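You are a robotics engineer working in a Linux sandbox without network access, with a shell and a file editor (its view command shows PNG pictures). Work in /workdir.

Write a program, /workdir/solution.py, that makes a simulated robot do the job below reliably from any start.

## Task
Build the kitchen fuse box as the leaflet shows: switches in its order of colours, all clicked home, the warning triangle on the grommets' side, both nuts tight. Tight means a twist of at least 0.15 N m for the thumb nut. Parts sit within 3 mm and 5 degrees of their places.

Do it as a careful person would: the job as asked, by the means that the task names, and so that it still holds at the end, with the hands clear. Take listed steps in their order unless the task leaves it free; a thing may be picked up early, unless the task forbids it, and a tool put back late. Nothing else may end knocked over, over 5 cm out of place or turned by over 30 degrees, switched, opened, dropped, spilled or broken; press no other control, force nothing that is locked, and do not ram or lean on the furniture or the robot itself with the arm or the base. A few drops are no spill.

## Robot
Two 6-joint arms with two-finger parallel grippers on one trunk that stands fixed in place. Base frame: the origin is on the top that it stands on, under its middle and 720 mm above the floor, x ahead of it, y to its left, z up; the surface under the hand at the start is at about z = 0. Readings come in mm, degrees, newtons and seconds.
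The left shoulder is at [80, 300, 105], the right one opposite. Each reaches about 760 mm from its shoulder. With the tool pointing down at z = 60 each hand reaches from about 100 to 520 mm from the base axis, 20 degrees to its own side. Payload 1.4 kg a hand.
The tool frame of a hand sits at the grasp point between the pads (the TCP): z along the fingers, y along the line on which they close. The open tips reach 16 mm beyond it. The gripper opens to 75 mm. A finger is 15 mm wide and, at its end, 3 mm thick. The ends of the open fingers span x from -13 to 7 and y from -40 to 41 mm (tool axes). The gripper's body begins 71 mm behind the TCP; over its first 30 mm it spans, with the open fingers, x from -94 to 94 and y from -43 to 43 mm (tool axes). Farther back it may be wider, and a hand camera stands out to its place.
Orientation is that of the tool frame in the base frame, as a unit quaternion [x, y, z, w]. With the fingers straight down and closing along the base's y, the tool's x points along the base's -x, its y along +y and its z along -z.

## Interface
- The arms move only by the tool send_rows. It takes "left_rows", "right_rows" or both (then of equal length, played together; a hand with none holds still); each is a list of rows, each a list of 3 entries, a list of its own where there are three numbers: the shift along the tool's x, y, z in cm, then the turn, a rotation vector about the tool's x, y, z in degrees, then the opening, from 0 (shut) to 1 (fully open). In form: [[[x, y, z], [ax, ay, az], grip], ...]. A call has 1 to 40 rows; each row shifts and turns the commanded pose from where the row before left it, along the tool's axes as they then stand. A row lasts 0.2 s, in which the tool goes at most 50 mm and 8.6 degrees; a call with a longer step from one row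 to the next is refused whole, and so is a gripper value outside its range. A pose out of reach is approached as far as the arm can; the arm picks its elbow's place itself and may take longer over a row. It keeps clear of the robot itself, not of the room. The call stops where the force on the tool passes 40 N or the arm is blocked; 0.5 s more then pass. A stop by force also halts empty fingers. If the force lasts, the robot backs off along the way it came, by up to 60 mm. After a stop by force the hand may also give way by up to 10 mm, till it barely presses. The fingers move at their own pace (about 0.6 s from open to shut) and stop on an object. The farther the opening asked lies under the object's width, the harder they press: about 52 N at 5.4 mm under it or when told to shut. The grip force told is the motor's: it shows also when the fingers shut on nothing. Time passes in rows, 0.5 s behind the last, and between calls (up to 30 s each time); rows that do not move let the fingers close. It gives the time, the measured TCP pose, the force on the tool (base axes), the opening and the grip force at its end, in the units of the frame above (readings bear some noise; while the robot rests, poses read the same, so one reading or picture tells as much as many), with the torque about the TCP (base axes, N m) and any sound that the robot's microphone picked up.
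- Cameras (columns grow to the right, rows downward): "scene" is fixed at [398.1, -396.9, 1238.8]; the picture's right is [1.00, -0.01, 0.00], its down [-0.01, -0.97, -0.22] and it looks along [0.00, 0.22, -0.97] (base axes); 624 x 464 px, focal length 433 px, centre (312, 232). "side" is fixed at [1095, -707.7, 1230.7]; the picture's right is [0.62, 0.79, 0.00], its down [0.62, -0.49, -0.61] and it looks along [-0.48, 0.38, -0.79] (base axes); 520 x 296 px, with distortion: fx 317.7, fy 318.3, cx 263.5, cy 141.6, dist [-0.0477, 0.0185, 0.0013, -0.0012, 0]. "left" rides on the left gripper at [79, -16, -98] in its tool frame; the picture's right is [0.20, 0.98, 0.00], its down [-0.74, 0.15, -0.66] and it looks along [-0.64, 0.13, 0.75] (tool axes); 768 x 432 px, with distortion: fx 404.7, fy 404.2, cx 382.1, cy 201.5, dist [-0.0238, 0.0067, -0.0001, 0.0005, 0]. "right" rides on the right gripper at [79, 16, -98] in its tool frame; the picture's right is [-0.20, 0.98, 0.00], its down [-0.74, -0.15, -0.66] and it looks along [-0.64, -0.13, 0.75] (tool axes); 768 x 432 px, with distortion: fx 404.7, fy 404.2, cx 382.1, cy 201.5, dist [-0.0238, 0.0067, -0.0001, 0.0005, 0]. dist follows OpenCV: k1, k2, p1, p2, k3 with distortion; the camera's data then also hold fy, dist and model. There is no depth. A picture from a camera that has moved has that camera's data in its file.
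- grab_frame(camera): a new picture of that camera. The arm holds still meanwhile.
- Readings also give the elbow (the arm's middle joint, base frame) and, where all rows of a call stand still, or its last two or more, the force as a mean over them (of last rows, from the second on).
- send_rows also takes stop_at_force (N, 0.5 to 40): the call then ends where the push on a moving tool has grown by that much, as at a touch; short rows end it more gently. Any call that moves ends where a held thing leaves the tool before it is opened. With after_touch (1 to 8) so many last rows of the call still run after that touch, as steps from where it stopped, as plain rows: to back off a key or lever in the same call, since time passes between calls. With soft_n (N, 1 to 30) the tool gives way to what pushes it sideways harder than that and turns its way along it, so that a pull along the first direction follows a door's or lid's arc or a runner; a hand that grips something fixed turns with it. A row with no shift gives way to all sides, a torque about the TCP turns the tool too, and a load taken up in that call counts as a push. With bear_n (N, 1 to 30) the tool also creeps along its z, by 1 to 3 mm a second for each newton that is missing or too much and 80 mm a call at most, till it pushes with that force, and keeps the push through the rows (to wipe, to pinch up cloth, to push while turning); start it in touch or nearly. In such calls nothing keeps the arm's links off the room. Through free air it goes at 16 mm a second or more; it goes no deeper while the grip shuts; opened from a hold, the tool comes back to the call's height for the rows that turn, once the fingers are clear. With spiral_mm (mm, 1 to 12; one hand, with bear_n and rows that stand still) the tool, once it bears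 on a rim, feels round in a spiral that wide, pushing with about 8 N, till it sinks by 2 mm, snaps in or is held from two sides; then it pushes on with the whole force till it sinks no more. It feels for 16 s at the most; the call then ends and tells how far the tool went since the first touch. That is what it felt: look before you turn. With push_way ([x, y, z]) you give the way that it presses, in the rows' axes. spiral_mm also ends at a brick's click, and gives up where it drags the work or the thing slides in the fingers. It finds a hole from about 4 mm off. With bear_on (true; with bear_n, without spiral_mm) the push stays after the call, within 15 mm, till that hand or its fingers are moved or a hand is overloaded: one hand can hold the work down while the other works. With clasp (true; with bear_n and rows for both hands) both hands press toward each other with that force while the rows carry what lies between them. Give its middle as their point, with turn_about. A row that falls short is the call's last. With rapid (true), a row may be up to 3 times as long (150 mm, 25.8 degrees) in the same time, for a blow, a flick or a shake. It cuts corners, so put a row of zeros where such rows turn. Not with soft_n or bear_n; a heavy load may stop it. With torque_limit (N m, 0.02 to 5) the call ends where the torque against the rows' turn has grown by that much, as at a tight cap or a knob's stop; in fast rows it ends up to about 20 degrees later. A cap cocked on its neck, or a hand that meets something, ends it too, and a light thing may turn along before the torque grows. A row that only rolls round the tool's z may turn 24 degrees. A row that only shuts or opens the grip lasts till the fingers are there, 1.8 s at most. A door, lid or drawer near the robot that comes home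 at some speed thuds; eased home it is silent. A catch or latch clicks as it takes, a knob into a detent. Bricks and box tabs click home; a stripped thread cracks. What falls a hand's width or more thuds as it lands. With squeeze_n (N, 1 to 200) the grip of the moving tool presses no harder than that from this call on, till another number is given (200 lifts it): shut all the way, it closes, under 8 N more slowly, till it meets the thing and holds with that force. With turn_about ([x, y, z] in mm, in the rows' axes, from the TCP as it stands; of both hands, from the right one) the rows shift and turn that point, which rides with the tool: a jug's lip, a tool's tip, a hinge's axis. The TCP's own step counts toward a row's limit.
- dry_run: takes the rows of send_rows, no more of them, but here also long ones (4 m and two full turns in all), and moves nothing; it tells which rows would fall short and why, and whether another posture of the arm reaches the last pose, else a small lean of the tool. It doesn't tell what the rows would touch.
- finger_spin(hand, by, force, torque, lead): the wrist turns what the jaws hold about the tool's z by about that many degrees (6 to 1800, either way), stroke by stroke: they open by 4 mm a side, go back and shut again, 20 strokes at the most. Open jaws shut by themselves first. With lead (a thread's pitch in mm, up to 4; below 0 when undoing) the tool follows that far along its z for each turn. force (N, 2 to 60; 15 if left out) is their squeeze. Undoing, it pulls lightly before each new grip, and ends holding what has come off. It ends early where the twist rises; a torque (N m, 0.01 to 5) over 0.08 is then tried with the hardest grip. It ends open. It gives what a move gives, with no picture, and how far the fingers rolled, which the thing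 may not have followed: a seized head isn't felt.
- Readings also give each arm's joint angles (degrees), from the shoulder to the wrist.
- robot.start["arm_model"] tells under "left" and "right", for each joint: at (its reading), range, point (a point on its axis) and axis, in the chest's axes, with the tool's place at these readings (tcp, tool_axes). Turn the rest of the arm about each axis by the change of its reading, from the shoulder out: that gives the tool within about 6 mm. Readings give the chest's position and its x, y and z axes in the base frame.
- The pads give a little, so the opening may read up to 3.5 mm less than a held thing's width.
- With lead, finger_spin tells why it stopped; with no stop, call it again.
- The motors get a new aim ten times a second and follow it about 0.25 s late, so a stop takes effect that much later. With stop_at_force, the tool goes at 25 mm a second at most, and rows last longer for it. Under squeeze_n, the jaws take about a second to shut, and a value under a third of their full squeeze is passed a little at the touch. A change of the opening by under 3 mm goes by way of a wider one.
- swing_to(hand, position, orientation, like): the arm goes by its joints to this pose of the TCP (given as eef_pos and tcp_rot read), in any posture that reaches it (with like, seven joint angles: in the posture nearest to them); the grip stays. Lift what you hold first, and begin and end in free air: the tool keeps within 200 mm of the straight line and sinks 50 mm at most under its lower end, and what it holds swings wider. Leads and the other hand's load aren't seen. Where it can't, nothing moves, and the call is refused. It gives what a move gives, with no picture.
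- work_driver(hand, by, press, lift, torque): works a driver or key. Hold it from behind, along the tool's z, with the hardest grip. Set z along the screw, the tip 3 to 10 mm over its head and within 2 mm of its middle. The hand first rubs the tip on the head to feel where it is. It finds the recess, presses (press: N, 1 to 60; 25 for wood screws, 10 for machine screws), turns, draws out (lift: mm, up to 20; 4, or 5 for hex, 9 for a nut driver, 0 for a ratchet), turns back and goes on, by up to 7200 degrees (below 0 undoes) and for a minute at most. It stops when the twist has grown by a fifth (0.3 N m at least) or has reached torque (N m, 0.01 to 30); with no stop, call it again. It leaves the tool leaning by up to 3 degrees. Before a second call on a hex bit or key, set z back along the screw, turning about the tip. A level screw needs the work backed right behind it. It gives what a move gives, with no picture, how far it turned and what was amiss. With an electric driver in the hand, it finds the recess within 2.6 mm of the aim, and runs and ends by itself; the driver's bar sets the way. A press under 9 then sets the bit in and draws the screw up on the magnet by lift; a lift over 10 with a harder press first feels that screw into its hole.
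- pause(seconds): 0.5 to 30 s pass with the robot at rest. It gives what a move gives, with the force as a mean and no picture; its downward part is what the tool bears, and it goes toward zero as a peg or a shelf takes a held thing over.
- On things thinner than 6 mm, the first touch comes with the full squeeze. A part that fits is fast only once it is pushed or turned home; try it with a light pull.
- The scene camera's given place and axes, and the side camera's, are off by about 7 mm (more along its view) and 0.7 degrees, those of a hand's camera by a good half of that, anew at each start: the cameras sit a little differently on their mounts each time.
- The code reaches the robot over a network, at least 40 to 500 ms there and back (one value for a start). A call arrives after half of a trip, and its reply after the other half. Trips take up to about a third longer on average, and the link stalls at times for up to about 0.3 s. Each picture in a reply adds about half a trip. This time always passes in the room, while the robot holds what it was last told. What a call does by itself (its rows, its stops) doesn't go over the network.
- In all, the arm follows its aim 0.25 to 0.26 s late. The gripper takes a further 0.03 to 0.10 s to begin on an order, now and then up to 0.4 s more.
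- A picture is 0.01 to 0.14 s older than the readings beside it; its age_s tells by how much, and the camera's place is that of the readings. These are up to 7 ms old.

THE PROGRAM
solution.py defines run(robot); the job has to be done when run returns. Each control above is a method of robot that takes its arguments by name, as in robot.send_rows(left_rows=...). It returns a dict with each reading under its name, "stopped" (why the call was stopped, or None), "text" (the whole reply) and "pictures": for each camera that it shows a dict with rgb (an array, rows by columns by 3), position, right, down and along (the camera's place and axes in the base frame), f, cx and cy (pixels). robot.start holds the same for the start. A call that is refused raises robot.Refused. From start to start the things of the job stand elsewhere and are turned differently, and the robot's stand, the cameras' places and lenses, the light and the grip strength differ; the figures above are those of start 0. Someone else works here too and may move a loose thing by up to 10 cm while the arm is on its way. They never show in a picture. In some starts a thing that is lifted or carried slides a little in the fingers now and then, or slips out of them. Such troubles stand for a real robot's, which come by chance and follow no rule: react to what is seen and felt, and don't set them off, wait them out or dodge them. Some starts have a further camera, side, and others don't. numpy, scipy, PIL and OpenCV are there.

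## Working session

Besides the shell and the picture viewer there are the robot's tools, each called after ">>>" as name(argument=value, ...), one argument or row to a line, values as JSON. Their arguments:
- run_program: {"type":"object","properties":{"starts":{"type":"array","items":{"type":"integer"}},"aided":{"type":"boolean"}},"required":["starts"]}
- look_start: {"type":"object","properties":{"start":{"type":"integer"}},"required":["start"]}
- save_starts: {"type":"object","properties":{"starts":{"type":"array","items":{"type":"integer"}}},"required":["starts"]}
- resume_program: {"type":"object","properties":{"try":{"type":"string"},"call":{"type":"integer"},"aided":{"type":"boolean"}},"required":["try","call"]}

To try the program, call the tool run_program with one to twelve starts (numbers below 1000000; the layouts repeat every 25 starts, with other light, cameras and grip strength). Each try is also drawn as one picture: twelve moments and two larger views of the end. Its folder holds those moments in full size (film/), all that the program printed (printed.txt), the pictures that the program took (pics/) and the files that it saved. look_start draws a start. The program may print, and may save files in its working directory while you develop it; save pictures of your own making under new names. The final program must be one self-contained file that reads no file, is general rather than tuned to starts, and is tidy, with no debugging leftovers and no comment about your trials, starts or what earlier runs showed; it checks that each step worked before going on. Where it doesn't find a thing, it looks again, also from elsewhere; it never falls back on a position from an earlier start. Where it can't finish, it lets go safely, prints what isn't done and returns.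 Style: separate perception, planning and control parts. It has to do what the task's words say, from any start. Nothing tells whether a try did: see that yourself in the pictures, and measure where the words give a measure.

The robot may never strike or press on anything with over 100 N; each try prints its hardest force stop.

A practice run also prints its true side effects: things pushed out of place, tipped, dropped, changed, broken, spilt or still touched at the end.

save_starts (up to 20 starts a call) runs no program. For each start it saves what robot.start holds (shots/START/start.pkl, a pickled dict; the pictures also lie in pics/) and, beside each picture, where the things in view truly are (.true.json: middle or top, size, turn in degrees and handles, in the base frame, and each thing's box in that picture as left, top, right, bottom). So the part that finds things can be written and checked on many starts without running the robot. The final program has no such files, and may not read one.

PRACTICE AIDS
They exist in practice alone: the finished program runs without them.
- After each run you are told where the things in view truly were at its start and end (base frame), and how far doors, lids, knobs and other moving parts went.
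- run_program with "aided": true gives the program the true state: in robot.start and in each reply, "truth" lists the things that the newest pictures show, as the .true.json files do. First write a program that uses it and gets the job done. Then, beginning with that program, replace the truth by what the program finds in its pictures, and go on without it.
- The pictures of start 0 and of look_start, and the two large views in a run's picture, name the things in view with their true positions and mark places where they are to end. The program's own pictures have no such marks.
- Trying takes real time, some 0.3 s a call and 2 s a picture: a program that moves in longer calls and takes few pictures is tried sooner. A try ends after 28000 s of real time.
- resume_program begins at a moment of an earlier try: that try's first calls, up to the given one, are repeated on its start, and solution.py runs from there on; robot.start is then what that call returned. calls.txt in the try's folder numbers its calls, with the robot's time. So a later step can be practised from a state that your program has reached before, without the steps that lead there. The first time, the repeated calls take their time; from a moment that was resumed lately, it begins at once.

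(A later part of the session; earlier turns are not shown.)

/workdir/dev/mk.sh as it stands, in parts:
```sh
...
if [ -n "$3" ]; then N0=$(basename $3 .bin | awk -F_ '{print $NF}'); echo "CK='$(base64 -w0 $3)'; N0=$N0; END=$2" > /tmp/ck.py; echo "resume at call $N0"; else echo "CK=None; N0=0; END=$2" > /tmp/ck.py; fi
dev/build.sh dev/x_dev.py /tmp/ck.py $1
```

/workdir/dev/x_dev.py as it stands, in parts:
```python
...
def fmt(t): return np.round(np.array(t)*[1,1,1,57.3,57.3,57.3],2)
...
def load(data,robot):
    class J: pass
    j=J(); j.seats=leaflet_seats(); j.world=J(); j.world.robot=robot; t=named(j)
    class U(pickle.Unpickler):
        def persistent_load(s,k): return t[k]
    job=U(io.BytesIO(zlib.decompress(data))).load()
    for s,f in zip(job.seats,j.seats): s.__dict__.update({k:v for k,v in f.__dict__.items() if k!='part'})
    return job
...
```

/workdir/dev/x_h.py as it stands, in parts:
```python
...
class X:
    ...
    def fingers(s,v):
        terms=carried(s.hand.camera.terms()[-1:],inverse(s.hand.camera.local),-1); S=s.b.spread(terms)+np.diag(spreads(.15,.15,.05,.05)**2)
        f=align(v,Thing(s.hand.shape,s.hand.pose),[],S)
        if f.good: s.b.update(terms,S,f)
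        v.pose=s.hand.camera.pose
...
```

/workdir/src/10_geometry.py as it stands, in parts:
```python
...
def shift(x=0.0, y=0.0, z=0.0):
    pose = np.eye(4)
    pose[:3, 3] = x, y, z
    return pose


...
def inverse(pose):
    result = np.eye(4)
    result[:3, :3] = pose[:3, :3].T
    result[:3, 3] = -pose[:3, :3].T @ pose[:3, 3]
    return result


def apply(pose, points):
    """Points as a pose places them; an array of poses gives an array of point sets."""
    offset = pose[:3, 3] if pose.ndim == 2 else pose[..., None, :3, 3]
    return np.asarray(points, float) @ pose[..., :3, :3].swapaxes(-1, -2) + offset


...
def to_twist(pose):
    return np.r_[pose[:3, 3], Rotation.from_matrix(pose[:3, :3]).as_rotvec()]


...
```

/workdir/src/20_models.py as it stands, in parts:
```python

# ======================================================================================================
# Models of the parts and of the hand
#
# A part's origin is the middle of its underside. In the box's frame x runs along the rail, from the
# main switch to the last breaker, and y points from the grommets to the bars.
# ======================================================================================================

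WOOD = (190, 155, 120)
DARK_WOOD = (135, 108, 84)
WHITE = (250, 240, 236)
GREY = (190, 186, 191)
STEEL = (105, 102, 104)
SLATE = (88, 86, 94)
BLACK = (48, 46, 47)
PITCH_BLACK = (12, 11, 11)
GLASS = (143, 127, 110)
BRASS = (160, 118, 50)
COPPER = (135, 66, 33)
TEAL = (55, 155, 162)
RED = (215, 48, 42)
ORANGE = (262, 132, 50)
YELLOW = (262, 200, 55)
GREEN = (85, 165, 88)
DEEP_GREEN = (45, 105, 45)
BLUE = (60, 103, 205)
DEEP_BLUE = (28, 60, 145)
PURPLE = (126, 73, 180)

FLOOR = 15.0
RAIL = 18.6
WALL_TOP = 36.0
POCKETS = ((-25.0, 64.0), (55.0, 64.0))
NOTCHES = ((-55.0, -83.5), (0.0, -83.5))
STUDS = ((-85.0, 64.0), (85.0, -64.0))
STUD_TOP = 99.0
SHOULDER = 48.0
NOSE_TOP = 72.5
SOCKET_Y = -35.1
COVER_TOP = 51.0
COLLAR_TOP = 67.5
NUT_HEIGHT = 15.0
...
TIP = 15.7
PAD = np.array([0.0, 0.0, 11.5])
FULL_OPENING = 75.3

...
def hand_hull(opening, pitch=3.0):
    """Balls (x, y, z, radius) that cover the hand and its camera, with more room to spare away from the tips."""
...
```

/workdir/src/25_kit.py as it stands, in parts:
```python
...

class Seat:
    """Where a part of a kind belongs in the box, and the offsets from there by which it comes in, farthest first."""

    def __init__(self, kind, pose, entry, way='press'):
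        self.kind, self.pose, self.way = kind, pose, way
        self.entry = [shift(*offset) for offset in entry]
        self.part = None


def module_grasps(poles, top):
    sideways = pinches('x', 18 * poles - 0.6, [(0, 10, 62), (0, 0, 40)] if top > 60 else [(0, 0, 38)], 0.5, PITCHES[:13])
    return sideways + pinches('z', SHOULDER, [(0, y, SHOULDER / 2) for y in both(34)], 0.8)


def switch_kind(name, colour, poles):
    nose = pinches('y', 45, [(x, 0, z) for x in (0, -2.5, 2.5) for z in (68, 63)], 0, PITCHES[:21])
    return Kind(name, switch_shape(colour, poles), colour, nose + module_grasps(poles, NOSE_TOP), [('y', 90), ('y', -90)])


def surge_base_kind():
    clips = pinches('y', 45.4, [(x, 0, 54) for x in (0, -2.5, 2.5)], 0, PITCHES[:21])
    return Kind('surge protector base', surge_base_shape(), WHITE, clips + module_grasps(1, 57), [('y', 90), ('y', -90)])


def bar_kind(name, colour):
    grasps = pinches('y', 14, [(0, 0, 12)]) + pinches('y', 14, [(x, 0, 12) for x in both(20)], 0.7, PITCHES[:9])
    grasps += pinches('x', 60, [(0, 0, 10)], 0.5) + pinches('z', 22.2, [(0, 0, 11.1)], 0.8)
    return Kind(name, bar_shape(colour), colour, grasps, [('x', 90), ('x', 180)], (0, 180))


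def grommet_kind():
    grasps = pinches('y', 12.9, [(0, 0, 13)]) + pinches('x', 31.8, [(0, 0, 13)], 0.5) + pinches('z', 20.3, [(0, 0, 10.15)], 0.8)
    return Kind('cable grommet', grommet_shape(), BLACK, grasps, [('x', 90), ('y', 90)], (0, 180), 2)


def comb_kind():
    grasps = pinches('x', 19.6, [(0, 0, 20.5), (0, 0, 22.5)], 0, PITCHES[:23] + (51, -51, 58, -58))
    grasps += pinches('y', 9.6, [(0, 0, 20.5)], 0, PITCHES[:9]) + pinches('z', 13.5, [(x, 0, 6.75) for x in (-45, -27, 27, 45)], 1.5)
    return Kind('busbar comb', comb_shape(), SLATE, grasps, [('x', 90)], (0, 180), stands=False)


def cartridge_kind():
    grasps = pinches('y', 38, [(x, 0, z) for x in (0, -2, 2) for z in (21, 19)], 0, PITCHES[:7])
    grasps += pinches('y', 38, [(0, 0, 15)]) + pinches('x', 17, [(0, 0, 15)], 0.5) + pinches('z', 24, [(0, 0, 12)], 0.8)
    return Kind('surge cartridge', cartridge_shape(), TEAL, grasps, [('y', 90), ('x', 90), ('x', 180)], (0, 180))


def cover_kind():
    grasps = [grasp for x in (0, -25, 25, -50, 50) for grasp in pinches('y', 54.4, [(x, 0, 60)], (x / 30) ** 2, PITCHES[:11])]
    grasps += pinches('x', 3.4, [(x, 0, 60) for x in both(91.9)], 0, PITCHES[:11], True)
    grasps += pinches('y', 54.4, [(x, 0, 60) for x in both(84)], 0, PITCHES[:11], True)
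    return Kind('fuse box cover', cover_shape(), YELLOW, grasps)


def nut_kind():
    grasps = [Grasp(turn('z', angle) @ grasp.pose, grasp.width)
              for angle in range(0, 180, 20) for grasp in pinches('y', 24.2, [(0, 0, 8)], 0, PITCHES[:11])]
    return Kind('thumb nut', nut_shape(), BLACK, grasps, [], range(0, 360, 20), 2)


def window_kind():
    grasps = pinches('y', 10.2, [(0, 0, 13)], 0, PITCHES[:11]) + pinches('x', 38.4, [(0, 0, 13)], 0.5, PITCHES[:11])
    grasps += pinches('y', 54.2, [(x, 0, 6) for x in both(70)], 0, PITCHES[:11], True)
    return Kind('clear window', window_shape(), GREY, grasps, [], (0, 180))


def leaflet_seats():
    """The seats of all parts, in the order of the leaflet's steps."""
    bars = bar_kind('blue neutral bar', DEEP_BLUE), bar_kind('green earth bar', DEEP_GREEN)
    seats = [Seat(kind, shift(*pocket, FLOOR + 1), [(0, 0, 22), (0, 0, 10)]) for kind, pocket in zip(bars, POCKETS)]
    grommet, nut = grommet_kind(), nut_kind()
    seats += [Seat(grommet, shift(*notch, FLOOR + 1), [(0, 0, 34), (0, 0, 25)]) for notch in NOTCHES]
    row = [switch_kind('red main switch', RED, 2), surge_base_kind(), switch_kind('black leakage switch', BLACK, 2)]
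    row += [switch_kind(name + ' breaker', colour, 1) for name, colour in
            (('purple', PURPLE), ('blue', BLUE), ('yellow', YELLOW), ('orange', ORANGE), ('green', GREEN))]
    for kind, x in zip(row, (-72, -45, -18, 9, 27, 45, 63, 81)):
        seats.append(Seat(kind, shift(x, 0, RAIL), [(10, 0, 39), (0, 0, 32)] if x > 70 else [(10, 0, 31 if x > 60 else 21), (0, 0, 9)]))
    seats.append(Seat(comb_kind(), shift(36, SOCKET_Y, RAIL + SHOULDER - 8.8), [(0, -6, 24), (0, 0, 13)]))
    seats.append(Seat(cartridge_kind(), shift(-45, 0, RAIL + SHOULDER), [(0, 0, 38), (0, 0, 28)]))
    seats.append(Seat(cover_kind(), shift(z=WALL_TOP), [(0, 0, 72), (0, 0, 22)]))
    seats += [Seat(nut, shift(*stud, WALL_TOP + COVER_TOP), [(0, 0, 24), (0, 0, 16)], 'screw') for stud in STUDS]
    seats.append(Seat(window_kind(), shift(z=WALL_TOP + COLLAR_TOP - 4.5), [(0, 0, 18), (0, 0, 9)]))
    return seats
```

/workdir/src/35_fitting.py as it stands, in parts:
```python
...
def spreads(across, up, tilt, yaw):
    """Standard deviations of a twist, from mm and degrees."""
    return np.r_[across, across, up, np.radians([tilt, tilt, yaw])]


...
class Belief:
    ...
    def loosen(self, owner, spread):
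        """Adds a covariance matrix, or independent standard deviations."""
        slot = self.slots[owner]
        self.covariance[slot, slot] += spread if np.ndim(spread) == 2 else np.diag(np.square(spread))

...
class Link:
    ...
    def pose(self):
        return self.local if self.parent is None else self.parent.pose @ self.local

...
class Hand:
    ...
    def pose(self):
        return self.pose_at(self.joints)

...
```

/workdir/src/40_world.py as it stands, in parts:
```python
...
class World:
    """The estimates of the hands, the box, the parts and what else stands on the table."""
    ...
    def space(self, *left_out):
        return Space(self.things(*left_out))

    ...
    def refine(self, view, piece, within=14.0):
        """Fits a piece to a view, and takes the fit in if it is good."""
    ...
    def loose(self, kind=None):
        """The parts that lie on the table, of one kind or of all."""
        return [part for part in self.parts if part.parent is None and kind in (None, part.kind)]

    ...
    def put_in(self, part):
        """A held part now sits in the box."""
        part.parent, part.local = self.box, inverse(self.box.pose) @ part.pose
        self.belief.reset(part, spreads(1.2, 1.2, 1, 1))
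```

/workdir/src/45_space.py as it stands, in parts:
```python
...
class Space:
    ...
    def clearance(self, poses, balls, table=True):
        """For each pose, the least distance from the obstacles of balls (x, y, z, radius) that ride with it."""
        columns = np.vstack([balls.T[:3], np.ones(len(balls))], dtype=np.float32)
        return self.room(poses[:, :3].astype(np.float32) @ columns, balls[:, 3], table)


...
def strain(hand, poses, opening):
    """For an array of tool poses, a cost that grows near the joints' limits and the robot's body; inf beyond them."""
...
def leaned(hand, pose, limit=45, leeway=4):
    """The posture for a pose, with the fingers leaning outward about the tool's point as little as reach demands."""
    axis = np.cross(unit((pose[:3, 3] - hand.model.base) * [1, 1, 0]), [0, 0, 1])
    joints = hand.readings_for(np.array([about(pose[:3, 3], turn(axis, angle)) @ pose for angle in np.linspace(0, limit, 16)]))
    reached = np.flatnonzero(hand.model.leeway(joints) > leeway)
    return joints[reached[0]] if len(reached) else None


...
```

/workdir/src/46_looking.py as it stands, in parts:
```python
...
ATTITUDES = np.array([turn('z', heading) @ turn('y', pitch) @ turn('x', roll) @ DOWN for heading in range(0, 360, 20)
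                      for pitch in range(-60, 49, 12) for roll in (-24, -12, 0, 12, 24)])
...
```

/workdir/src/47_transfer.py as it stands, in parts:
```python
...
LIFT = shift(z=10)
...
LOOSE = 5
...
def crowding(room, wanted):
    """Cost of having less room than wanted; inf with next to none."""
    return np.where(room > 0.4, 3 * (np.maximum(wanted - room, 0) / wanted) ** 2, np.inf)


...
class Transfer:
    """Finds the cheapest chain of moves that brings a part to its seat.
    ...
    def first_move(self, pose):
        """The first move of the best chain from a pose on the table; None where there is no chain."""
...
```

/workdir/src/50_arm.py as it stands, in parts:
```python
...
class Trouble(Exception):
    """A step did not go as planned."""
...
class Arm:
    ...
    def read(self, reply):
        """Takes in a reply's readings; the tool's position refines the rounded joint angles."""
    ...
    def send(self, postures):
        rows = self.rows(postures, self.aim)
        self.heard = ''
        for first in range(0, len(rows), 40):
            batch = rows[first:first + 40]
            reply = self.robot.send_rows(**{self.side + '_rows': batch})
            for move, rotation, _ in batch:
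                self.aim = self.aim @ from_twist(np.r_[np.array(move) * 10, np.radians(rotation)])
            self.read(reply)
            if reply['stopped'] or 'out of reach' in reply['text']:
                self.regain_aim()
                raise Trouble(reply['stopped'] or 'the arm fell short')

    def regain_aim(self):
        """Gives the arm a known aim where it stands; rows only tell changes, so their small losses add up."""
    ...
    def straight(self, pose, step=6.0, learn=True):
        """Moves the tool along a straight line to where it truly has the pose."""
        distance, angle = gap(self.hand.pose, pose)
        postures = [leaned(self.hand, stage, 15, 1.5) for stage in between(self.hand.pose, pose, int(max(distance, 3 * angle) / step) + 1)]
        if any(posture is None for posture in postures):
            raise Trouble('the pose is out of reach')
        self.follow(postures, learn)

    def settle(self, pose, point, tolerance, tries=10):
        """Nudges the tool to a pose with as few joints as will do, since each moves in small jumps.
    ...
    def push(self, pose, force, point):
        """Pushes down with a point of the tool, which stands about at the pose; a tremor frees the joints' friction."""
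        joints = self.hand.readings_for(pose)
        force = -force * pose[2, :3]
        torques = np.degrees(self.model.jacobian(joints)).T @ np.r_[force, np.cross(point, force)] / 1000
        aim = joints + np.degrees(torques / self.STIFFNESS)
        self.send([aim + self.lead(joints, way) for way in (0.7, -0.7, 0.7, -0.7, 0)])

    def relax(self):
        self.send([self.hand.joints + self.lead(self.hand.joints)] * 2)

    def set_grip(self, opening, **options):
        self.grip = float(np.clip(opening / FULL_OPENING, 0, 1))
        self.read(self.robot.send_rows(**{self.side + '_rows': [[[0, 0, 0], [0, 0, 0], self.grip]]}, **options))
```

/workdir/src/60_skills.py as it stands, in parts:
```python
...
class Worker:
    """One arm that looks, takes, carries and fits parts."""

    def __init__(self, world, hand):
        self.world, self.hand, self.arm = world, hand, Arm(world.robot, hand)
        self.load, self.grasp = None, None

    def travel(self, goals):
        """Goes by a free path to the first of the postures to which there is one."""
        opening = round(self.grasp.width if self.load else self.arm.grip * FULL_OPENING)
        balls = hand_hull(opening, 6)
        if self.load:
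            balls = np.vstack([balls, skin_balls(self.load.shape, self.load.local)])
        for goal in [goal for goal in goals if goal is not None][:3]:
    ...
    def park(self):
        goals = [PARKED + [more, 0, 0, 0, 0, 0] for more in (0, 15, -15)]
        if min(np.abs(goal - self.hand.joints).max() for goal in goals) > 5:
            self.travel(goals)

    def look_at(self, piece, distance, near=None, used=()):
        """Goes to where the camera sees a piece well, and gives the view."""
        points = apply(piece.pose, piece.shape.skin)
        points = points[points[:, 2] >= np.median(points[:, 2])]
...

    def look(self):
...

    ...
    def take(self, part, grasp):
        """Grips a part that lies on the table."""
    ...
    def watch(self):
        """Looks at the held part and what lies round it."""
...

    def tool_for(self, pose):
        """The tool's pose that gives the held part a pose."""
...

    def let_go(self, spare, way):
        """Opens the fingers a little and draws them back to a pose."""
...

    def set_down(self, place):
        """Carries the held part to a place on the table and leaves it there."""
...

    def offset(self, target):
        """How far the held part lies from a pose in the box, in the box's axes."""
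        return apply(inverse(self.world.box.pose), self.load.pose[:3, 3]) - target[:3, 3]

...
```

>>> resume_program(
  try="017_start0",
  call=435,
  aided=true,
)

```text
start 0: the program ran to its end; ended at 1018 s after 44 calls; force stops 0; side effects: fb comb is still touched; picture: runs/018_start0/film.png
truly, at the start (base frame, mm): busbar comb middle [97.0, 127.0, 5.0], turned -54.0 degrees; cable grommet middle [178.0, -248.0, 10.0], turned 167.0 degrees; cable grommet middle [187.0, -358.0, 10.0], turned -32.0 degrees; fuse box cover middle [623.0, -469.0, 34.0], turned -174.0 degrees; red main switch middle [589.0, 159.0, 41.0], turned 19.0 degrees; surge protector base middle [449.0, 232.0, 29.0], turned 143.0 degrees; black leakage switch middle [173.0, 314.0, 41.0], turned 157.0 degrees; purple hob breaker middle [355.0, 99.0, 41.0], turned -87.0 degrees; blue oven breaker middle [298.0, -12.0, 41.0], turned -87.0 degrees; yellow socket breaker middle [361.0, 213.0, 41.0], turned -119.0 degrees; orange fridge breaker middle [349.0, 48.0, 41.0], turned -86.0 degrees; green light breaker middle [397.0, 149.0, 41.0], turned -86.0 degrees; surge cartridge middle [237.0, 179.0, 12.0], turned 174.0 degrees; blue neutral bar middle [305.0, -387.0, 12.0], turned -61.0 degrees; green earth bar middle [526.0, 287.0, 12.0], turned -115.0 degrees; clear window middle [388.0, -568.0, 9.0], turned -18.0 degrees
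truly, at the end (base frame, mm): busbar comb middle [296.0, -215.0, 72.0], turned 91.0 degrees; cable grommet middle [246.0, -180.0, 26.0], turned -90.0 degrees; cable grommet middle [247.0, -125.0, 26.0], turned 90.0 degrees; fuse box cover middle [623.0, -469.0, 34.0], turned -174.0 degrees; red main switch middle [330.0, -108.0, 59.0], turned -89.0 degrees; surge protector base middle [330.0, -135.0, 48.0], turned -90.0 degrees; black leakage switch middle [330.0, -162.0, 59.0], turned -90.0 degrees; purple hob breaker middle [330.0, -189.0, 59.0], turned -90.0 degrees; blue oven breaker middle [330.0, -207.0, 59.0], turned -90.0 degrees; yellow socket breaker middle [330.0, -225.0, 59.0], turned -90.0 degrees; orange fridge breaker middle [330.0, -243.0, 59.0], turned -90.0 degrees; green light breaker middle [330.0, -261.0, 59.0], turned -90.0 degrees; surge cartridge middle [237.0, 179.0, 12.0], turned 174.0 degrees; blue neutral bar middle [394.0, -155.0, 28.0], turned -90.0 degrees; green earth bar middle [394.0, -235.0, 28.0], turned -90.0 degrees; clear window middle [388.0, -568.0, 9.0], turned -18.0 degrees
 0.18 -0.2  -0.49 -0.14  0.13  0.06]  est-true [-3.7 -0.2 -0.2] yaw 0.3 tilt 90
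    settled 0.73 [30 t=991] off  F [-0.7, -0.4, -0.4] w 33.0 
    settled 0.79 [31 t=994] off  F [-1.3, -1.9, -0.1] w 32.9 
  [32 t=995] width 19.0
  [32 t=995] insert
    straight [33 t=997] off [-339.1  -162.27  -41.42  -87.62   23.23  -23.45] F [0.5, 0.6, -0.6] w 19.0 
    [36 t=1004] fit box edges 0.70 of 52, colours 0.90 [ 0.44  0.28 -0.64  0.04 -0.04 -0.01]  
    [36 t=1004] fit busbar comb edges 0.70 of 260, colours 0.83 [-0.03  0.4   0.68 -0.54 -0.11  0.24]  est-true [-2.3 -1.3 -1.4] yaw -0.3 tilt 1
    straight [37 t=1008] off [-0.75 -1.3  11.88 -0.11 -0.18  0.65] F [-0.4, -1.6, -1.6] w 19.0 
    [38 t=1008] fit box edges 0.65 of 68, colours 0.98 [-0.42  0.05 -0.07  0.05 -0.1   0.26]  
    [38 t=1008] fit busbar comb edges 0.71 of 213, colours 0.87 [-0.06 -0.56  0.15 -2.94 -0.11 -0.02]  est-true [-2.6 -0.6 -0.7] yaw -0.4 tilt 1
    settled 1.01 [40 t=1011] off [-0.09 -0.5  11.79 -0.03 -0.03  0.1 ] F [0.9, 1.9, 0.2] w 19.0 
    straight [41 t=1014] off [-1.07  0.86  1.39  0.35  0.15  0.12] F [-0.7, -0.2, 0.2] w 19.0 
    push 4 [42 t=1016] off [-0.08  0.47  0.58  0.18 -0.2   0.22] F [-0.1, 0.0, 1.8] w 19.0 
    [43] send_rows {} None None ["right hand out of reach, approached as far as the arm can: row 1 (row 1: the arm would meet the robot's body; short by 5.0 mm and 1.0 degrees)", "right joints allow a turn about the tool's z of: [100.0, -10.0]"]
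TROUBLE the arm fell short
Traceback (most recent call last):
  File "solution.py", line 2135, in run
    if not s.part: job.fill(s)
                   ~~~~~~~~^^^
  File "solution.py", line 2080, in g
    r=f(s,*a,**k)
  File "solution.py", line 2029, in fill
    return worker.insert(seat, move.target)
           ~~~~~~~~~~~~~^^^^^^^^^^^^^^^^^^^
  File "solution.py", line 2080, in g
    r=f(s,*a,**k)
  File "solution.py", line 1988, in insert
    self.arm.push(tool(shift(z=max(self.offset(target)[2], 0) - 1)), force, part.local[:3, 3])
    ~~~~~~~~~~~~~^^^^^^^^^^^^^^^^^^^^^^^^^^^^^^^^^^^^^^^^^^^^^^^^^^^^^^^^^^^^^^^^^^^^^^^^^^^^^
  File "solution.py", line 2080, in g
    r=f(s,*a,**k)
  File "solution.py", line 1864, in push
    self.send([aim + self.lead(joints, way) for way in (0.7, -0.7, 0.7, -0.7, 0)])
    ~~~~~~~~~^^^^^^^^^^^^^^^^^^^^^^^^^^^^^^^^^^^^^^^^^^^^^^^^^^^^^^^^^^^^^^^^^^^^^
  File "solution.py", line 1796, in send
    raise Trouble(reply['stopped'] or 'the arm fell short')
<run_path>.Trouble: the arm fell short
```

```bash
cd /workdir; cut -c1-220 runs/018_start0/printed.txt | head -50; ls runs/018_start0 runs/018_start0/pics | head -60
```

```text
[0 t=0] === seat 12 busbar comb wall 1 robot 0
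  [2 t=927] take busbar comb [ 95. 126.   5.] left slant 102 width 19.6 at [ 0.   13.45 20.11]
    [6 t=939] fit busbar comb edges 0.48 of 260, colours 0.92 [-1.67 -0.09 -6.76  0.34  0.01 -0.2 ]  est-true [ 0.3  1.7 -0.2] yaw 0.5 tilt 90
    [9 t=946] fit busbar comb edges 0.47 of 330, colours 0.89 [-4.07  0.38  0.77  0.03 -0.06  0.02]  est-true [-2.4  3.9 -0. ] yaw 0.4 tilt 90
    settled 0.92 [10 t=948] off  F [-0.6, -0.7, 0.0] w 32.3 
    settled 0.32 [11 t=951] off  F [-1.9, 1.2, 0.0] w 32.3 
  [12 t=952] width 18.6
  [12 t=952] set down at [128.91 126.4    4.8 ] [0. 1. 0.]
    [16 t=961] fit box edges 0.68 of 77, colours 0.91 [-0.65  0.22 -0.49 -0.05  0.06  0.07]  
    [16 t=961] fit busbar comb edges 0.65 of 310, colours 0.88 [-0.    0.45 -0.97  0.43  0.25  0.21]  est-true [-4.8  4.3  0.3] yaw -0.0 tilt 90
    settled 0.76 [16 t=961] off  F [-0.5, -0.7, -0.4] w 18.6 
    push 3 [18 t=966] off  F [0.2, 0.0, 1.5] w 18.6 
  [23 t=977] take busbar comb [140. 121.   5.] right slant 58 width 19.6 at [ 0.   12.4  29.39]
    [26 t=985] fit busbar comb edges 0.44 of 281, colours 0.94 [-4.38 -0.64  4.86 -0.03  0.04 -0.12]  est-true [-3.4 -0.6 -0.2] yaw 0.2 tilt 90
    [29 t=989] fit busbar comb edges 0.46 of 283, colours 0.95 [ 0.18 -0.2  -0.49 -0.14  0.13  0.06]  est-true [-3.7 -0.2 -0.2] yaw 0.3 tilt 90
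    settled 0.73 [30 t=991] off  F [-0.7, -0.4, -0.4] w 33.0 
    settled 0.79 [31 t=994] off  F [-1.3, -1.9, -0.1] w 32.9 
  [32 t=995] width 19.0
  [32 t=995] insert
    straight [33 t=997] off [-339.1  -162.27  -41.42  -87.62   23.23  -23.45] F [0.5, 0.6, -0.6] w 19.0 
    [36 t=1004] fit box edges 0.70 of 52, colours 0.90 [ 0.44  0.28 -0.64  0.04 -0.04 -0.01]  
    [36 t=1004] fit busbar comb edges 0.70 of 260, colours 0.83 [-0.03  0.4   0.68 -0.54 -0.11  0.24]  est-true [-2.3 -1.3 -1.4] yaw -0.3 tilt 1
    straight [37 t=1008] off [-0.75 -1.3  11.88 -0.11 -0.18  0.65] F [-0.4, -1.6, -1.6] w 19.0 
    [38 t=1008] fit box edges 0.65 of 68, colours 0.98 [-0.42  0.05 -0.07  0.05 -0.1   0.26]  
    [38 t=1008] fit busbar comb edges 0.71 of 213, colours 0.87 [-0.06 -0.56  0.15 -2.94 -0.11 -0.02]  est-true [-2.6 -0.6 -0.7] yaw -0.4 tilt 1
    settled 1.01 [40 t=1011] off [-0.09 -0.5  11.79 -0.03 -0.03  0.1 ] F [0.9, 1.9, 0.2] w 19.0 
    straight [41 t=1014] off [-1.07  0.86  1.39  0.35  0.15  0.12] F [-0.7, -0.2, 0.2] w 19.0 
    push 4 [42 t=1016] off [-0.08  0.47  0.58  0.18 -0.2   0.22] F [-0.1, 0.0, 1.8] w 19.0 
    [43] send_rows {} None None ["right hand out of reach, approached as far as the arm can: row 1 (row 1: the arm would meet the robot's body; short by 5.0 mm and 1.0 degrees)", "right joints allow a turn about the tool
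TROUBLE the arm fell short
Traceback (most recent call last):
  File "solution.py", line 2135, in run
    if not s.part: job.fill(s)
                   ~~~~~~~~^^^
  File "solution.py", line 2080, in g
    r=f(s,*a,**k)
  File "solution.py", line 2029, in fill
    return worker.insert(seat, move.target)
           ~~~~~~~~~~~~~^^^^^^^^^^^^^^^^^^^
  File "solution.py", line 2080, in g
    r=f(s,*a,**k)
  File "solution.py", line 1988, in insert
    self.arm.push(tool(shift(z=max(self.offset(target)[2], 0) - 1)), force, part.local[:3, 3])
    ~~~~~~~~~~~~~^^^^^^^^^^^^^^^^^^^^^^^^^^^^^^^^^^^^^^^^^^^^^^^^^^^^^^^^^^^^^^^^^^^^^^^^^^^^^
  File "solution.py", line 2080, in g
    r=f(s,*a,**k)
  File "solution.py", line 1864, in push
    self.send([aim + self.lead(joints, way) for way in (0.7, -0.7, 0.7, -0.7, 0)])
    ~~~~~~~~~^^^^^^^^^^^^^^^^^^^^^^^^^^^^^^^^^^^^^^^^^^^^^^^^^^^^^^^^^^^^^^^^^^^^^
  File "solution.py", line 1796, in send
runs/018_start0:
calls.txt
ck_12_435.bin
film
film.png
log.pkl
pics
printed.txt
solution.py

runs/018_start0/pics:
489_right.json
489_right.png
496_left.json
496_left.png
499_left.json
499_left.png
506_left.json
506_left.png
517_right.json
517_right.png
520_right.json
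520_right.png
527_right.json
527_right.png
529_right.json
529_right.png
```

View /workdir/runs/018_start0/film.png

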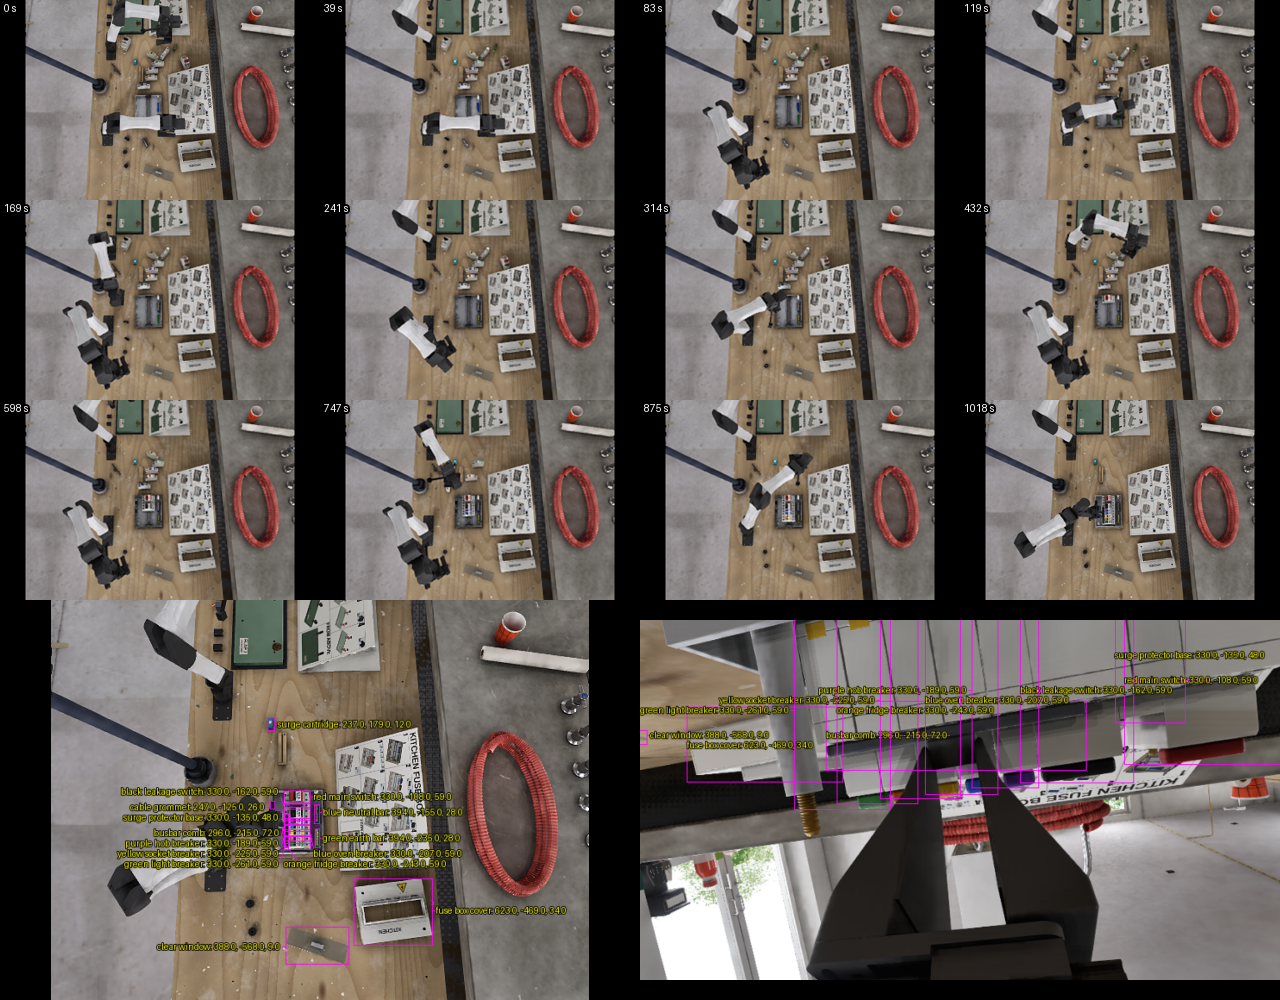

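```bash
cd /workdir; export OMP_NUM_THREADS=1 OPENBLAS_NUM_THREADS=1; python3 - <<'E'
def sub(f,a,b,n=1):
    s=open(f).read(); assert a in s,(f,a); open(f,'w').write(s.replace(a,b) if n==0 else s.replace(a,b,n))
s=open('src/25_kit.py').read()
a=s.index('class Seat:'); b=s.index('def module_grasps')
s=s[:a]+'''class Seat:
    """Where a part of a kind belongs in the box, and the offsets from there by which it comes in, farthest first.

    The part goes home in one of three ways: 'click', 'slide' or 'screw'. The spot is where it may be pressed on.
    """

    def __init__(self, kind, pose, entry, way, spot):
        self.kind, self.pose, self.way, self.spot = kind, pose, way, np.array(spot, float)
        self.entry = [shift(*offset) for offset in entry]
        self.part, self.home = None, False

    def miss(self, pose):
        """The twist, in the box's axes, by which a part at a pose in the box is off this seat."""
        twists = [to_twist(shift(*-self.pose[:3, 3]) @ pose @ inverse(twin)) for twin in self.kind.twins]
        return min(twists, key=lambda twist: np.linalg.norm(twist[3:]))


'''+s[b:]
a=s.index('def leaflet_seats')
s=s[:a]+'''def leaflet_seats():
    """The seats of all parts, in the order of the leaflet's steps."""
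    bars = bar_kind('blue neutral bar', DEEP_BLUE), bar_kind('green earth bar', DEEP_GREEN)
    seats = [Seat(kind, shift(*pocket, FLOOR + 1), [(0, 0, 22), (0, 0, 10)], 'click', (0, 0, 22.2)) for kind, pocket in zip(bars, POCKETS)]
    grommet, nut = grommet_kind(), nut_kind()
    seats += [Seat(grommet, shift(*notch, FLOOR + 1), [(0, 0, 34), (0, 0, 25)], 'slide', (0, 0, 20.3)) for notch in NOTCHES]
    row = [switch_kind('red main switch', RED, 2), surge_base_kind(), switch_kind('black leakage switch', BLACK, 2)]
    row += [switch_kind(name + ' breaker', colour, 1) for name, colour in
            (('purple', PURPLE), ('blue', BLUE), ('yellow', YELLOW), ('orange', ORANGE), ('green', GREEN))]
    for kind, x in zip(row, (-72, -45, -18, 9, 27, 45, 63, 81)):
        entry = [(10, 0, 39), (0, 0, 32)] if x > 70 else [(10, 0, 31 if x > 60 else 21), (0, 0, 9)]
        seats.append(Seat(kind, shift(x, 0, RAIL), entry, 'click', (0, 0, SHOULDER) if kind is row[1] else (0, 10, NOSE_TOP)))
    seats.append(Seat(comb_kind(), shift(36, SOCKET_Y, RAIL + SHOULDER - 8.8), [(0, -6, 24), (0, 0, 13)], 'click', (0, 0, 25.6)))
    seats.append(Seat(cartridge_kind(), shift(-45, 0, RAIL + SHOULDER), [(0, 0, 38), (0, 0, 28)], 'click', (0, 0, 24)))
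    seats.append(Seat(cover_kind(), shift(z=WALL_TOP), [(0, 0, 72), (0, 0, 22)], 'slide', (0, -42, COVER_TOP)))
    seats += [Seat(nut, shift(*stud, WALL_TOP + COVER_TOP), [(0, 0, 24), (0, 0, 16)], 'screw', (0, 0, NUT_HEIGHT)) for stud in STUDS]
    seats.append(Seat(window_kind(), shift(z=WALL_TOP + COLLAR_TOP - 4.5), [(0, 0, 18), (0, 0, 9)], 'click', (0, 0, 17.5)))
    return seats
'''
open('src/25_kit.py','w').write(s)

s=open('src/60_skills.py').read()
a=s.index('    def offset(self')
s=s[:a]+'''    def height(self, seat, part):
        """How far above its seat a part is thought to be."""
        return seat.miss(inverse(self.world.box.pose) @ part.pose)[2]

    def insert(self, seat, target):
        """Carries the held part to its seat, where it is to have the target pose, and fits it."""
        def tool(offset):
            return self.tool_for(self.world.box.pose @ offset @ target)

        part = self.load
        self.arm.straight(LIFT @ self.hand.pose, learn=False)
        self.travel([leaned(self.hand, tool(seat.entry[0]), 15)])
        self.watch()
        for x, y in self.PROBES:
            probe = shift(x, y)
            self.arm.straight(tool(probe @ seat.entry[-1]), 4)
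            self.watch()
            self.arm.settle(tool(probe @ seat.entry[-1]), part.local[:3, 3], spreads(0.5, 1.5, 0.7, 0.7))
            self.arm.heard = ''
            if self.screw(seat, tool(probe)) if seat.way == 'screw' else self.drive(seat, tool(probe)):
                break
        else:
            self.arm.straight(tool(seat.entry[0]), 4, False)
            raise Trouble(f'the {part.kind.name} does not go in')
        self.world.put_in(part)
        seat.part = part
        self.let_go(LOOSE + 1, shift(z=18) @ self.hand.pose)

    def bear_down(self, pose, point, height, clicks):
        """Pushes ever harder toward a pose of the tool, till there is a click or the height shows that it is of no use."""
        try:
            for force in (4, 8, 12, 17, 23):
                if 'snap' in self.arm.heard or (force > 8 and (height() > self.CAUGHT or not clicks and height() < 0.8)):
                    break
                self.arm.push(shift(z=max(height(), 0) - 1) @ pose, force, point)
        except Trouble:
            pass
        self.arm.relax()

    def drive(self, seat, tool):
        """Lowers the held part into its seat and pushes it home; tells whether it went in."""
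        self.arm.straight(tool, 2.5, False)
        self.bear_down(tool, self.load.local[:3, 3], lambda: self.height(seat, self.load), seat.way == 'click')
        if 'snap' in self.arm.heard:
            seat.home = True
            return True
        self.watch()
        return self.height(seat, self.load) < self.CAUGHT

    def screw(self, seat, tool):
        self.arm.straight(shift(z=9) @ tool, 2.5, False)
        self.arm.push(shift(z=self.height(seat, self.load) - 1) @ tool, 3, self.load.local[:3, 3])
        self.watch()
        for _ in range(6):
            reply = self.world.robot.finger_spin(hand=self.hand.side, by=720, force=15, torque=0.25, lead=1.0)
            self.arm.read(reply)
            print(self.height(seat, self.load), reply['text'])
            self.world.put_in(self.load) if 0 else None
            self.look()
        self.arm.regain_aim()
        seat.home = True
        return True

    def press(self, seat):
        """Presses a part that is in its seat home, with the tips of the shut fingers."""
        def tool(height):
            return shift(*apply(seat.part.pose, seat.spot) + [0, 0, height]) @ attitude @ shift(*-FINGERTIP)

        attitude = pressing_attitude(self.hand, self.world.space(), apply(seat.part.pose, seat.spot))
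        if attitude is None:
            raise Trouble(f'the {seat.kind.name} is out of reach')
        self.arm.set_grip(0, squeeze_n=200)
        self.travel([leaned(self.hand, tool(14), 15)])
        self.world.refine(self.look(), seat.part)
        self.arm.settle(tool(8), FINGERTIP, spreads(1, 2, 3, 4), 4)
        self.arm.heard = ''
        self.arm.straight(tool(0), 2.5, False)
        self.bear_down(tool(-1), FINGERTIP, lambda: 1.0, True)
        seat.home |= 'snap' in self.arm.heard
        self.arm.straight(tool(20), learn=False)

    def inspect(self, seat):
        """Looks at a part in the box; gives the twist by which it is off its seat, or None if it is not seen there."""
        self.arm.grip = 1.0
        self.world.belief.loosen(seat.part, spreads(1, 1, 1, 1))
        used = []
        for _ in range(3):
            view = self.look_at(seat.part, 220, used=used)
            if self.world.refine(view, seat.part).good:
                return seat.miss(seat.part.local)
            used.append(view.pose[:3, 3])
        return None
'''
s=s.replace('''    """One arm that looks, takes, carries and fits parts."""
''','''    """One arm that looks, takes, carries and fits parts."""

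    PROBES = ((0, 0), (0, 0), (0.8, 0.6), (-0.8, -0.6), (0.6, -0.9), (-0.6, 0.9))
    CAUGHT = 3.2
''')
open('src/60_skills.py','w').write(s)
sub('src/50_arm.py',"        self.heard = ''\n        for first","        for first")
sub('src/20_models.py',"FULL_OPENING = 75.3","FINGERTIP = np.array([1.0, 0.0, TIP])\nFULL_OPENING = 75.3")
open('src/47_transfer.py','a').write('''

def pressing_attitude(hand, space, spot):
    """The best turn of the shut hand for pressing down on a spot; None where it cannot get there."""
    attitudes = ATTITUDES[ATTITUDES[:, 2, 2] < -0.75]
    tools = shift(*spot) @ attitudes @ shift(*-FINGERTIP)
    costs = np.maximum(strain(hand, shift(z=-8) @ tools, 0), strain(hand, shift(z=20) @ tools, 0)) + 30 * (1 + attitudes[:, 2, 2])
    order = np.argsort(costs)[:60]
    costs = costs[order] + crowding(space.clearance(shift(z=4) @ tools[order], hand_hull(0)), 4)
    return attitudes[order[costs.argmin()]] if np.isfinite(costs.min()) else None
''')
open('src/70_job.py','w').write('''
# ======================================================================================================
# The job
# ======================================================================================================


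class Job:
    def __init__(self, robot):
        self.world, self.seats = World(robot), leaflet_seats()
        self.workers = {hand: Worker(self.world, hand) for hand in self.world.hands}

    def worker(self, hand):
        """The worker for a hand, with the other arm out of its way."""
        for other, worker in self.workers.items():
            if other is not hand:
                worker.park()
        return self.workers[hand]

    def fill(self, seat):
        for _ in range(5):
            moves = [(Transfer(self.world.hands, self.world.space(part), self.world.box.pose, seat).first_move(part.pose), part)
                     for part in self.world.loose(seat.kind)]
            move, part = min((pair for pair in moves if pair[0]), key=lambda pair: pair[0].cost)
            worker = self.worker(move.hand)
            worker.take(part, move.grasp)
            if move.way == 'seat':
                worker.insert(seat, move.target)
                print('MISS', fmt(worker.inspect(seat)), seat.home)
                if seat.way == 'click' and not seat.home:
                    worker.press(seat)
                    print('MISS', fmt(worker.inspect(seat)), seat.home)
                return
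            worker.set_down(move.target)
''')
sub('dev/x_dev.py',"if k!='part'})","if k not in('part','home')}); s.__dict__.setdefault('home',s.part is not None)")
E
dev/mk.sh dev/x3.py 18 runs/017_start0/ck_12_435.bin
```

```text
resume at call 435
2226 solution.py
```

>>> resume_program(
  try="017_start0",
  call=435,
  aided=true,
)

```text
start 0: the program ran to its end; ended at 1203 s after 147 calls; force stops 0; side effects: fb plug is still touched; picture: runs/019_start0/film.png
truly, at the start (base frame, mm): busbar comb middle [97.0, 127.0, 5.0], turned -54.0 degrees; cable grommet middle [178.0, -248.0, 10.0], turned 167.0 degrees; cable grommet middle [187.0, -358.0, 10.0], turned -32.0 degrees; fuse box cover middle [623.0, -469.0, 34.0], turned -174.0 degrees; red main switch middle [589.0, 159.0, 41.0], turned 19.0 degrees; surge protector base middle [449.0, 232.0, 29.0], turned 143.0 degrees; black leakage switch middle [173.0, 314.0, 41.0], turned 157.0 degrees; purple hob breaker middle [355.0, 99.0, 41.0], turned -87.0 degrees; blue oven breaker middle [298.0, -12.0, 41.0], turned -87.0 degrees; yellow socket breaker middle [361.0, 213.0, 41.0], turned -119.0 degrees; orange fridge breaker middle [349.0, 48.0, 41.0], turned -86.0 degrees; green light breaker middle [397.0, 149.0, 41.0], turned -86.0 degrees; surge cartridge middle [237.0, 179.0, 12.0], turned 174.0 degrees; blue neutral bar middle [305.0, -387.0, 12.0], turned -61.0 degrees; green earth bar middle [526.0, 287.0, 12.0], turned -115.0 degrees; clear window middle [388.0, -568.0, 9.0], turned -18.0 degrees
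truly, at the end (base frame, mm): busbar comb middle [294.0, -217.0, 72.0], turned 90.0 degrees; cable grommet middle [246.0, -180.0, 26.0], turned -90.0 degrees; cable grommet middle [247.0, -125.0, 26.0], turned 90.0 degrees; fuse box cover middle [623.0, -469.0, 34.0], turned -174.0 degrees; red main switch middle [330.0, -108.0, 59.0], turned -89.0 degrees; surge protector base middle [330.0, -135.0, 48.0], turned -90.0 degrees; black leakage switch middle [330.0, -162.0, 59.0], turned -90.0 degrees; purple hob breaker middle [330.0, -189.0, 59.0], turned -90.0 degrees; blue oven breaker middle [330.0, -207.0, 59.0], turned -90.0 degrees; yellow socket breaker middle [330.0, -225.0, 59.0], turned -90.0 degrees; orange fridge breaker middle [330.0, -243.0, 59.0], turned -90.0 degrees; green light breaker middle [330.0, -261.0, 59.0], turned -90.0 degrees; surge cartridge middle [329.0, -134.0, 117.0], turned 90.0 degrees; blue neutral bar middle [394.0, -155.0, 28.0], turned -90.0 degrees; green earth bar middle [394.0, -235.0, 28.0], turned -90.0 degrees; clear window middle [388.0, -568.0, 9.0], turned -18.0 degrees
36.8 
    [128 t=1168] fit box edges 0.77 of 206, colours 0.88 [ 0.56  0.21 -0.11  0.04 -0.06  0.  ]  
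    [128 t=1168] fit surge cartridge edges 0.80 of 97, colours 0.98 [-0.   -0.03 -0.07 -0.09 -0.39  0.19]  est-true [-2.  -2.  -1.1] yaw 0.6 tilt 0
    settled 0.93 [130 t=1172] off [ 0.55 -1.15 29.39  0.06  0.23 -0.17] F [1.3, -1.1, 0.5] w 36.8 
    straight [131 t=1176] off [-0.05 -1.01  6.54  0.52 -0.18  0.13] F [1.5, -1.9, 3.0] w 36.8 
    push 4 [132 t=1178] off [-0.55 -0.76  5.96  0.49 -0.03  0.09] F [-2.5, 2.6, 0.3] w 36.8 
    push 8 [133 t=1180] off [-0.96 -1.35  4.45  0.43  0.23  0.07] F [-1.0, 1.7, 5.5] w 36.8 
    [135 t=1181] fit box edges 0.81 of 185, colours 0.90 [-0.25 -0.76 -0.19 -0.1  -0.   -0.04]  
    [135 t=1181] fit surge cartridge edges 0.79 of 59, colours 0.93 [ 0.15  0.05  0.09  0.08  0.22 -0.05]  est-true [-2.6 -0.8 -1. ] yaw 1.3 tilt 1
    straight [136 t=1184] off [-0.32 -0.5  25.56 -0.04 -0.01 -0.13] F [-1.1, 2.1, -3.6] w 36.8 
    [137 t=1184] fit box edges 0.77 of 202, colours 0.85 [ 0.53  0.98  0.25  0.12 -0.09  0.02]  
    [137 t=1184] fit surge cartridge edges 0.74 of 97, colours 0.97 [ 0.54  0.16  0.13  0.23  0.02 -0.17]  est-true [-2.5 -0.6 -0.2] yaw 0.8 tilt 1
    settled 0.94 [141 t=1191] off [-0.57  0.97 27.52  0.14  0.04  0.66] F [2.1, -1.2, 0.9] w 36.8 
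    straight [142 t=1195] off [-1.14 -0.07  6.38  0.04 -0.24  0.12] F [2.1, -2.8, 4.0] w 36.8 
    push 4 [143 t=1196] off [-1.4  -0.59  5.76 -0.07 -0.11  0.1 ] F [-1.2, 1.1, 2.6] w 36.8 
    push 8 [144 t=1198] off [-1.84 -1.17  4.67 -0.03  0.13  0.1 ] F [3.0, -2.7, 9.7] w 36.8 
    [146 t=1200] fit box edges 0.79 of 186, colours 0.91 [-0.25 -0.89 -0.43 -0.12  0.   -0.04]  
    [146 t=1200] fit surge cartridge edges 0.76 of 64, colours 0.93 [-0.13 -0.02  0.04 -0.12 -0.05 -0.04]  est-true [-2.6 -0.4 -0.7] yaw 0.3 tilt 1
    straight [147 t=1203] off [-0.46 -0.28 38.03  0.07 -0.09  0.09] F [0.0, -0.1, 0.2] w 36.8 
TROUBLE the surge cartridge does not go in
Traceback (most recent call last):
  File "solution.py", line 2218, in run
    if not s.part: job.fill(s)
                   ~~~~~~~~^^^
  File "solution.py", line 2163, in g
    r=f(s,*a,**k)
  File "solution.py", line 2107, in fill
    worker.insert(seat, move.target)
    ~~~~~~~~~~~~~^^^^^^^^^^^^^^^^^^^
  File "solution.py", line 2163, in g
    r=f(s,*a,**k)
  File "solution.py", line 2012, in insert
    raise Trouble(f'the {part.kind.name} does not go in')
<run_path>.Trouble: the surge cartridge does not go in
```

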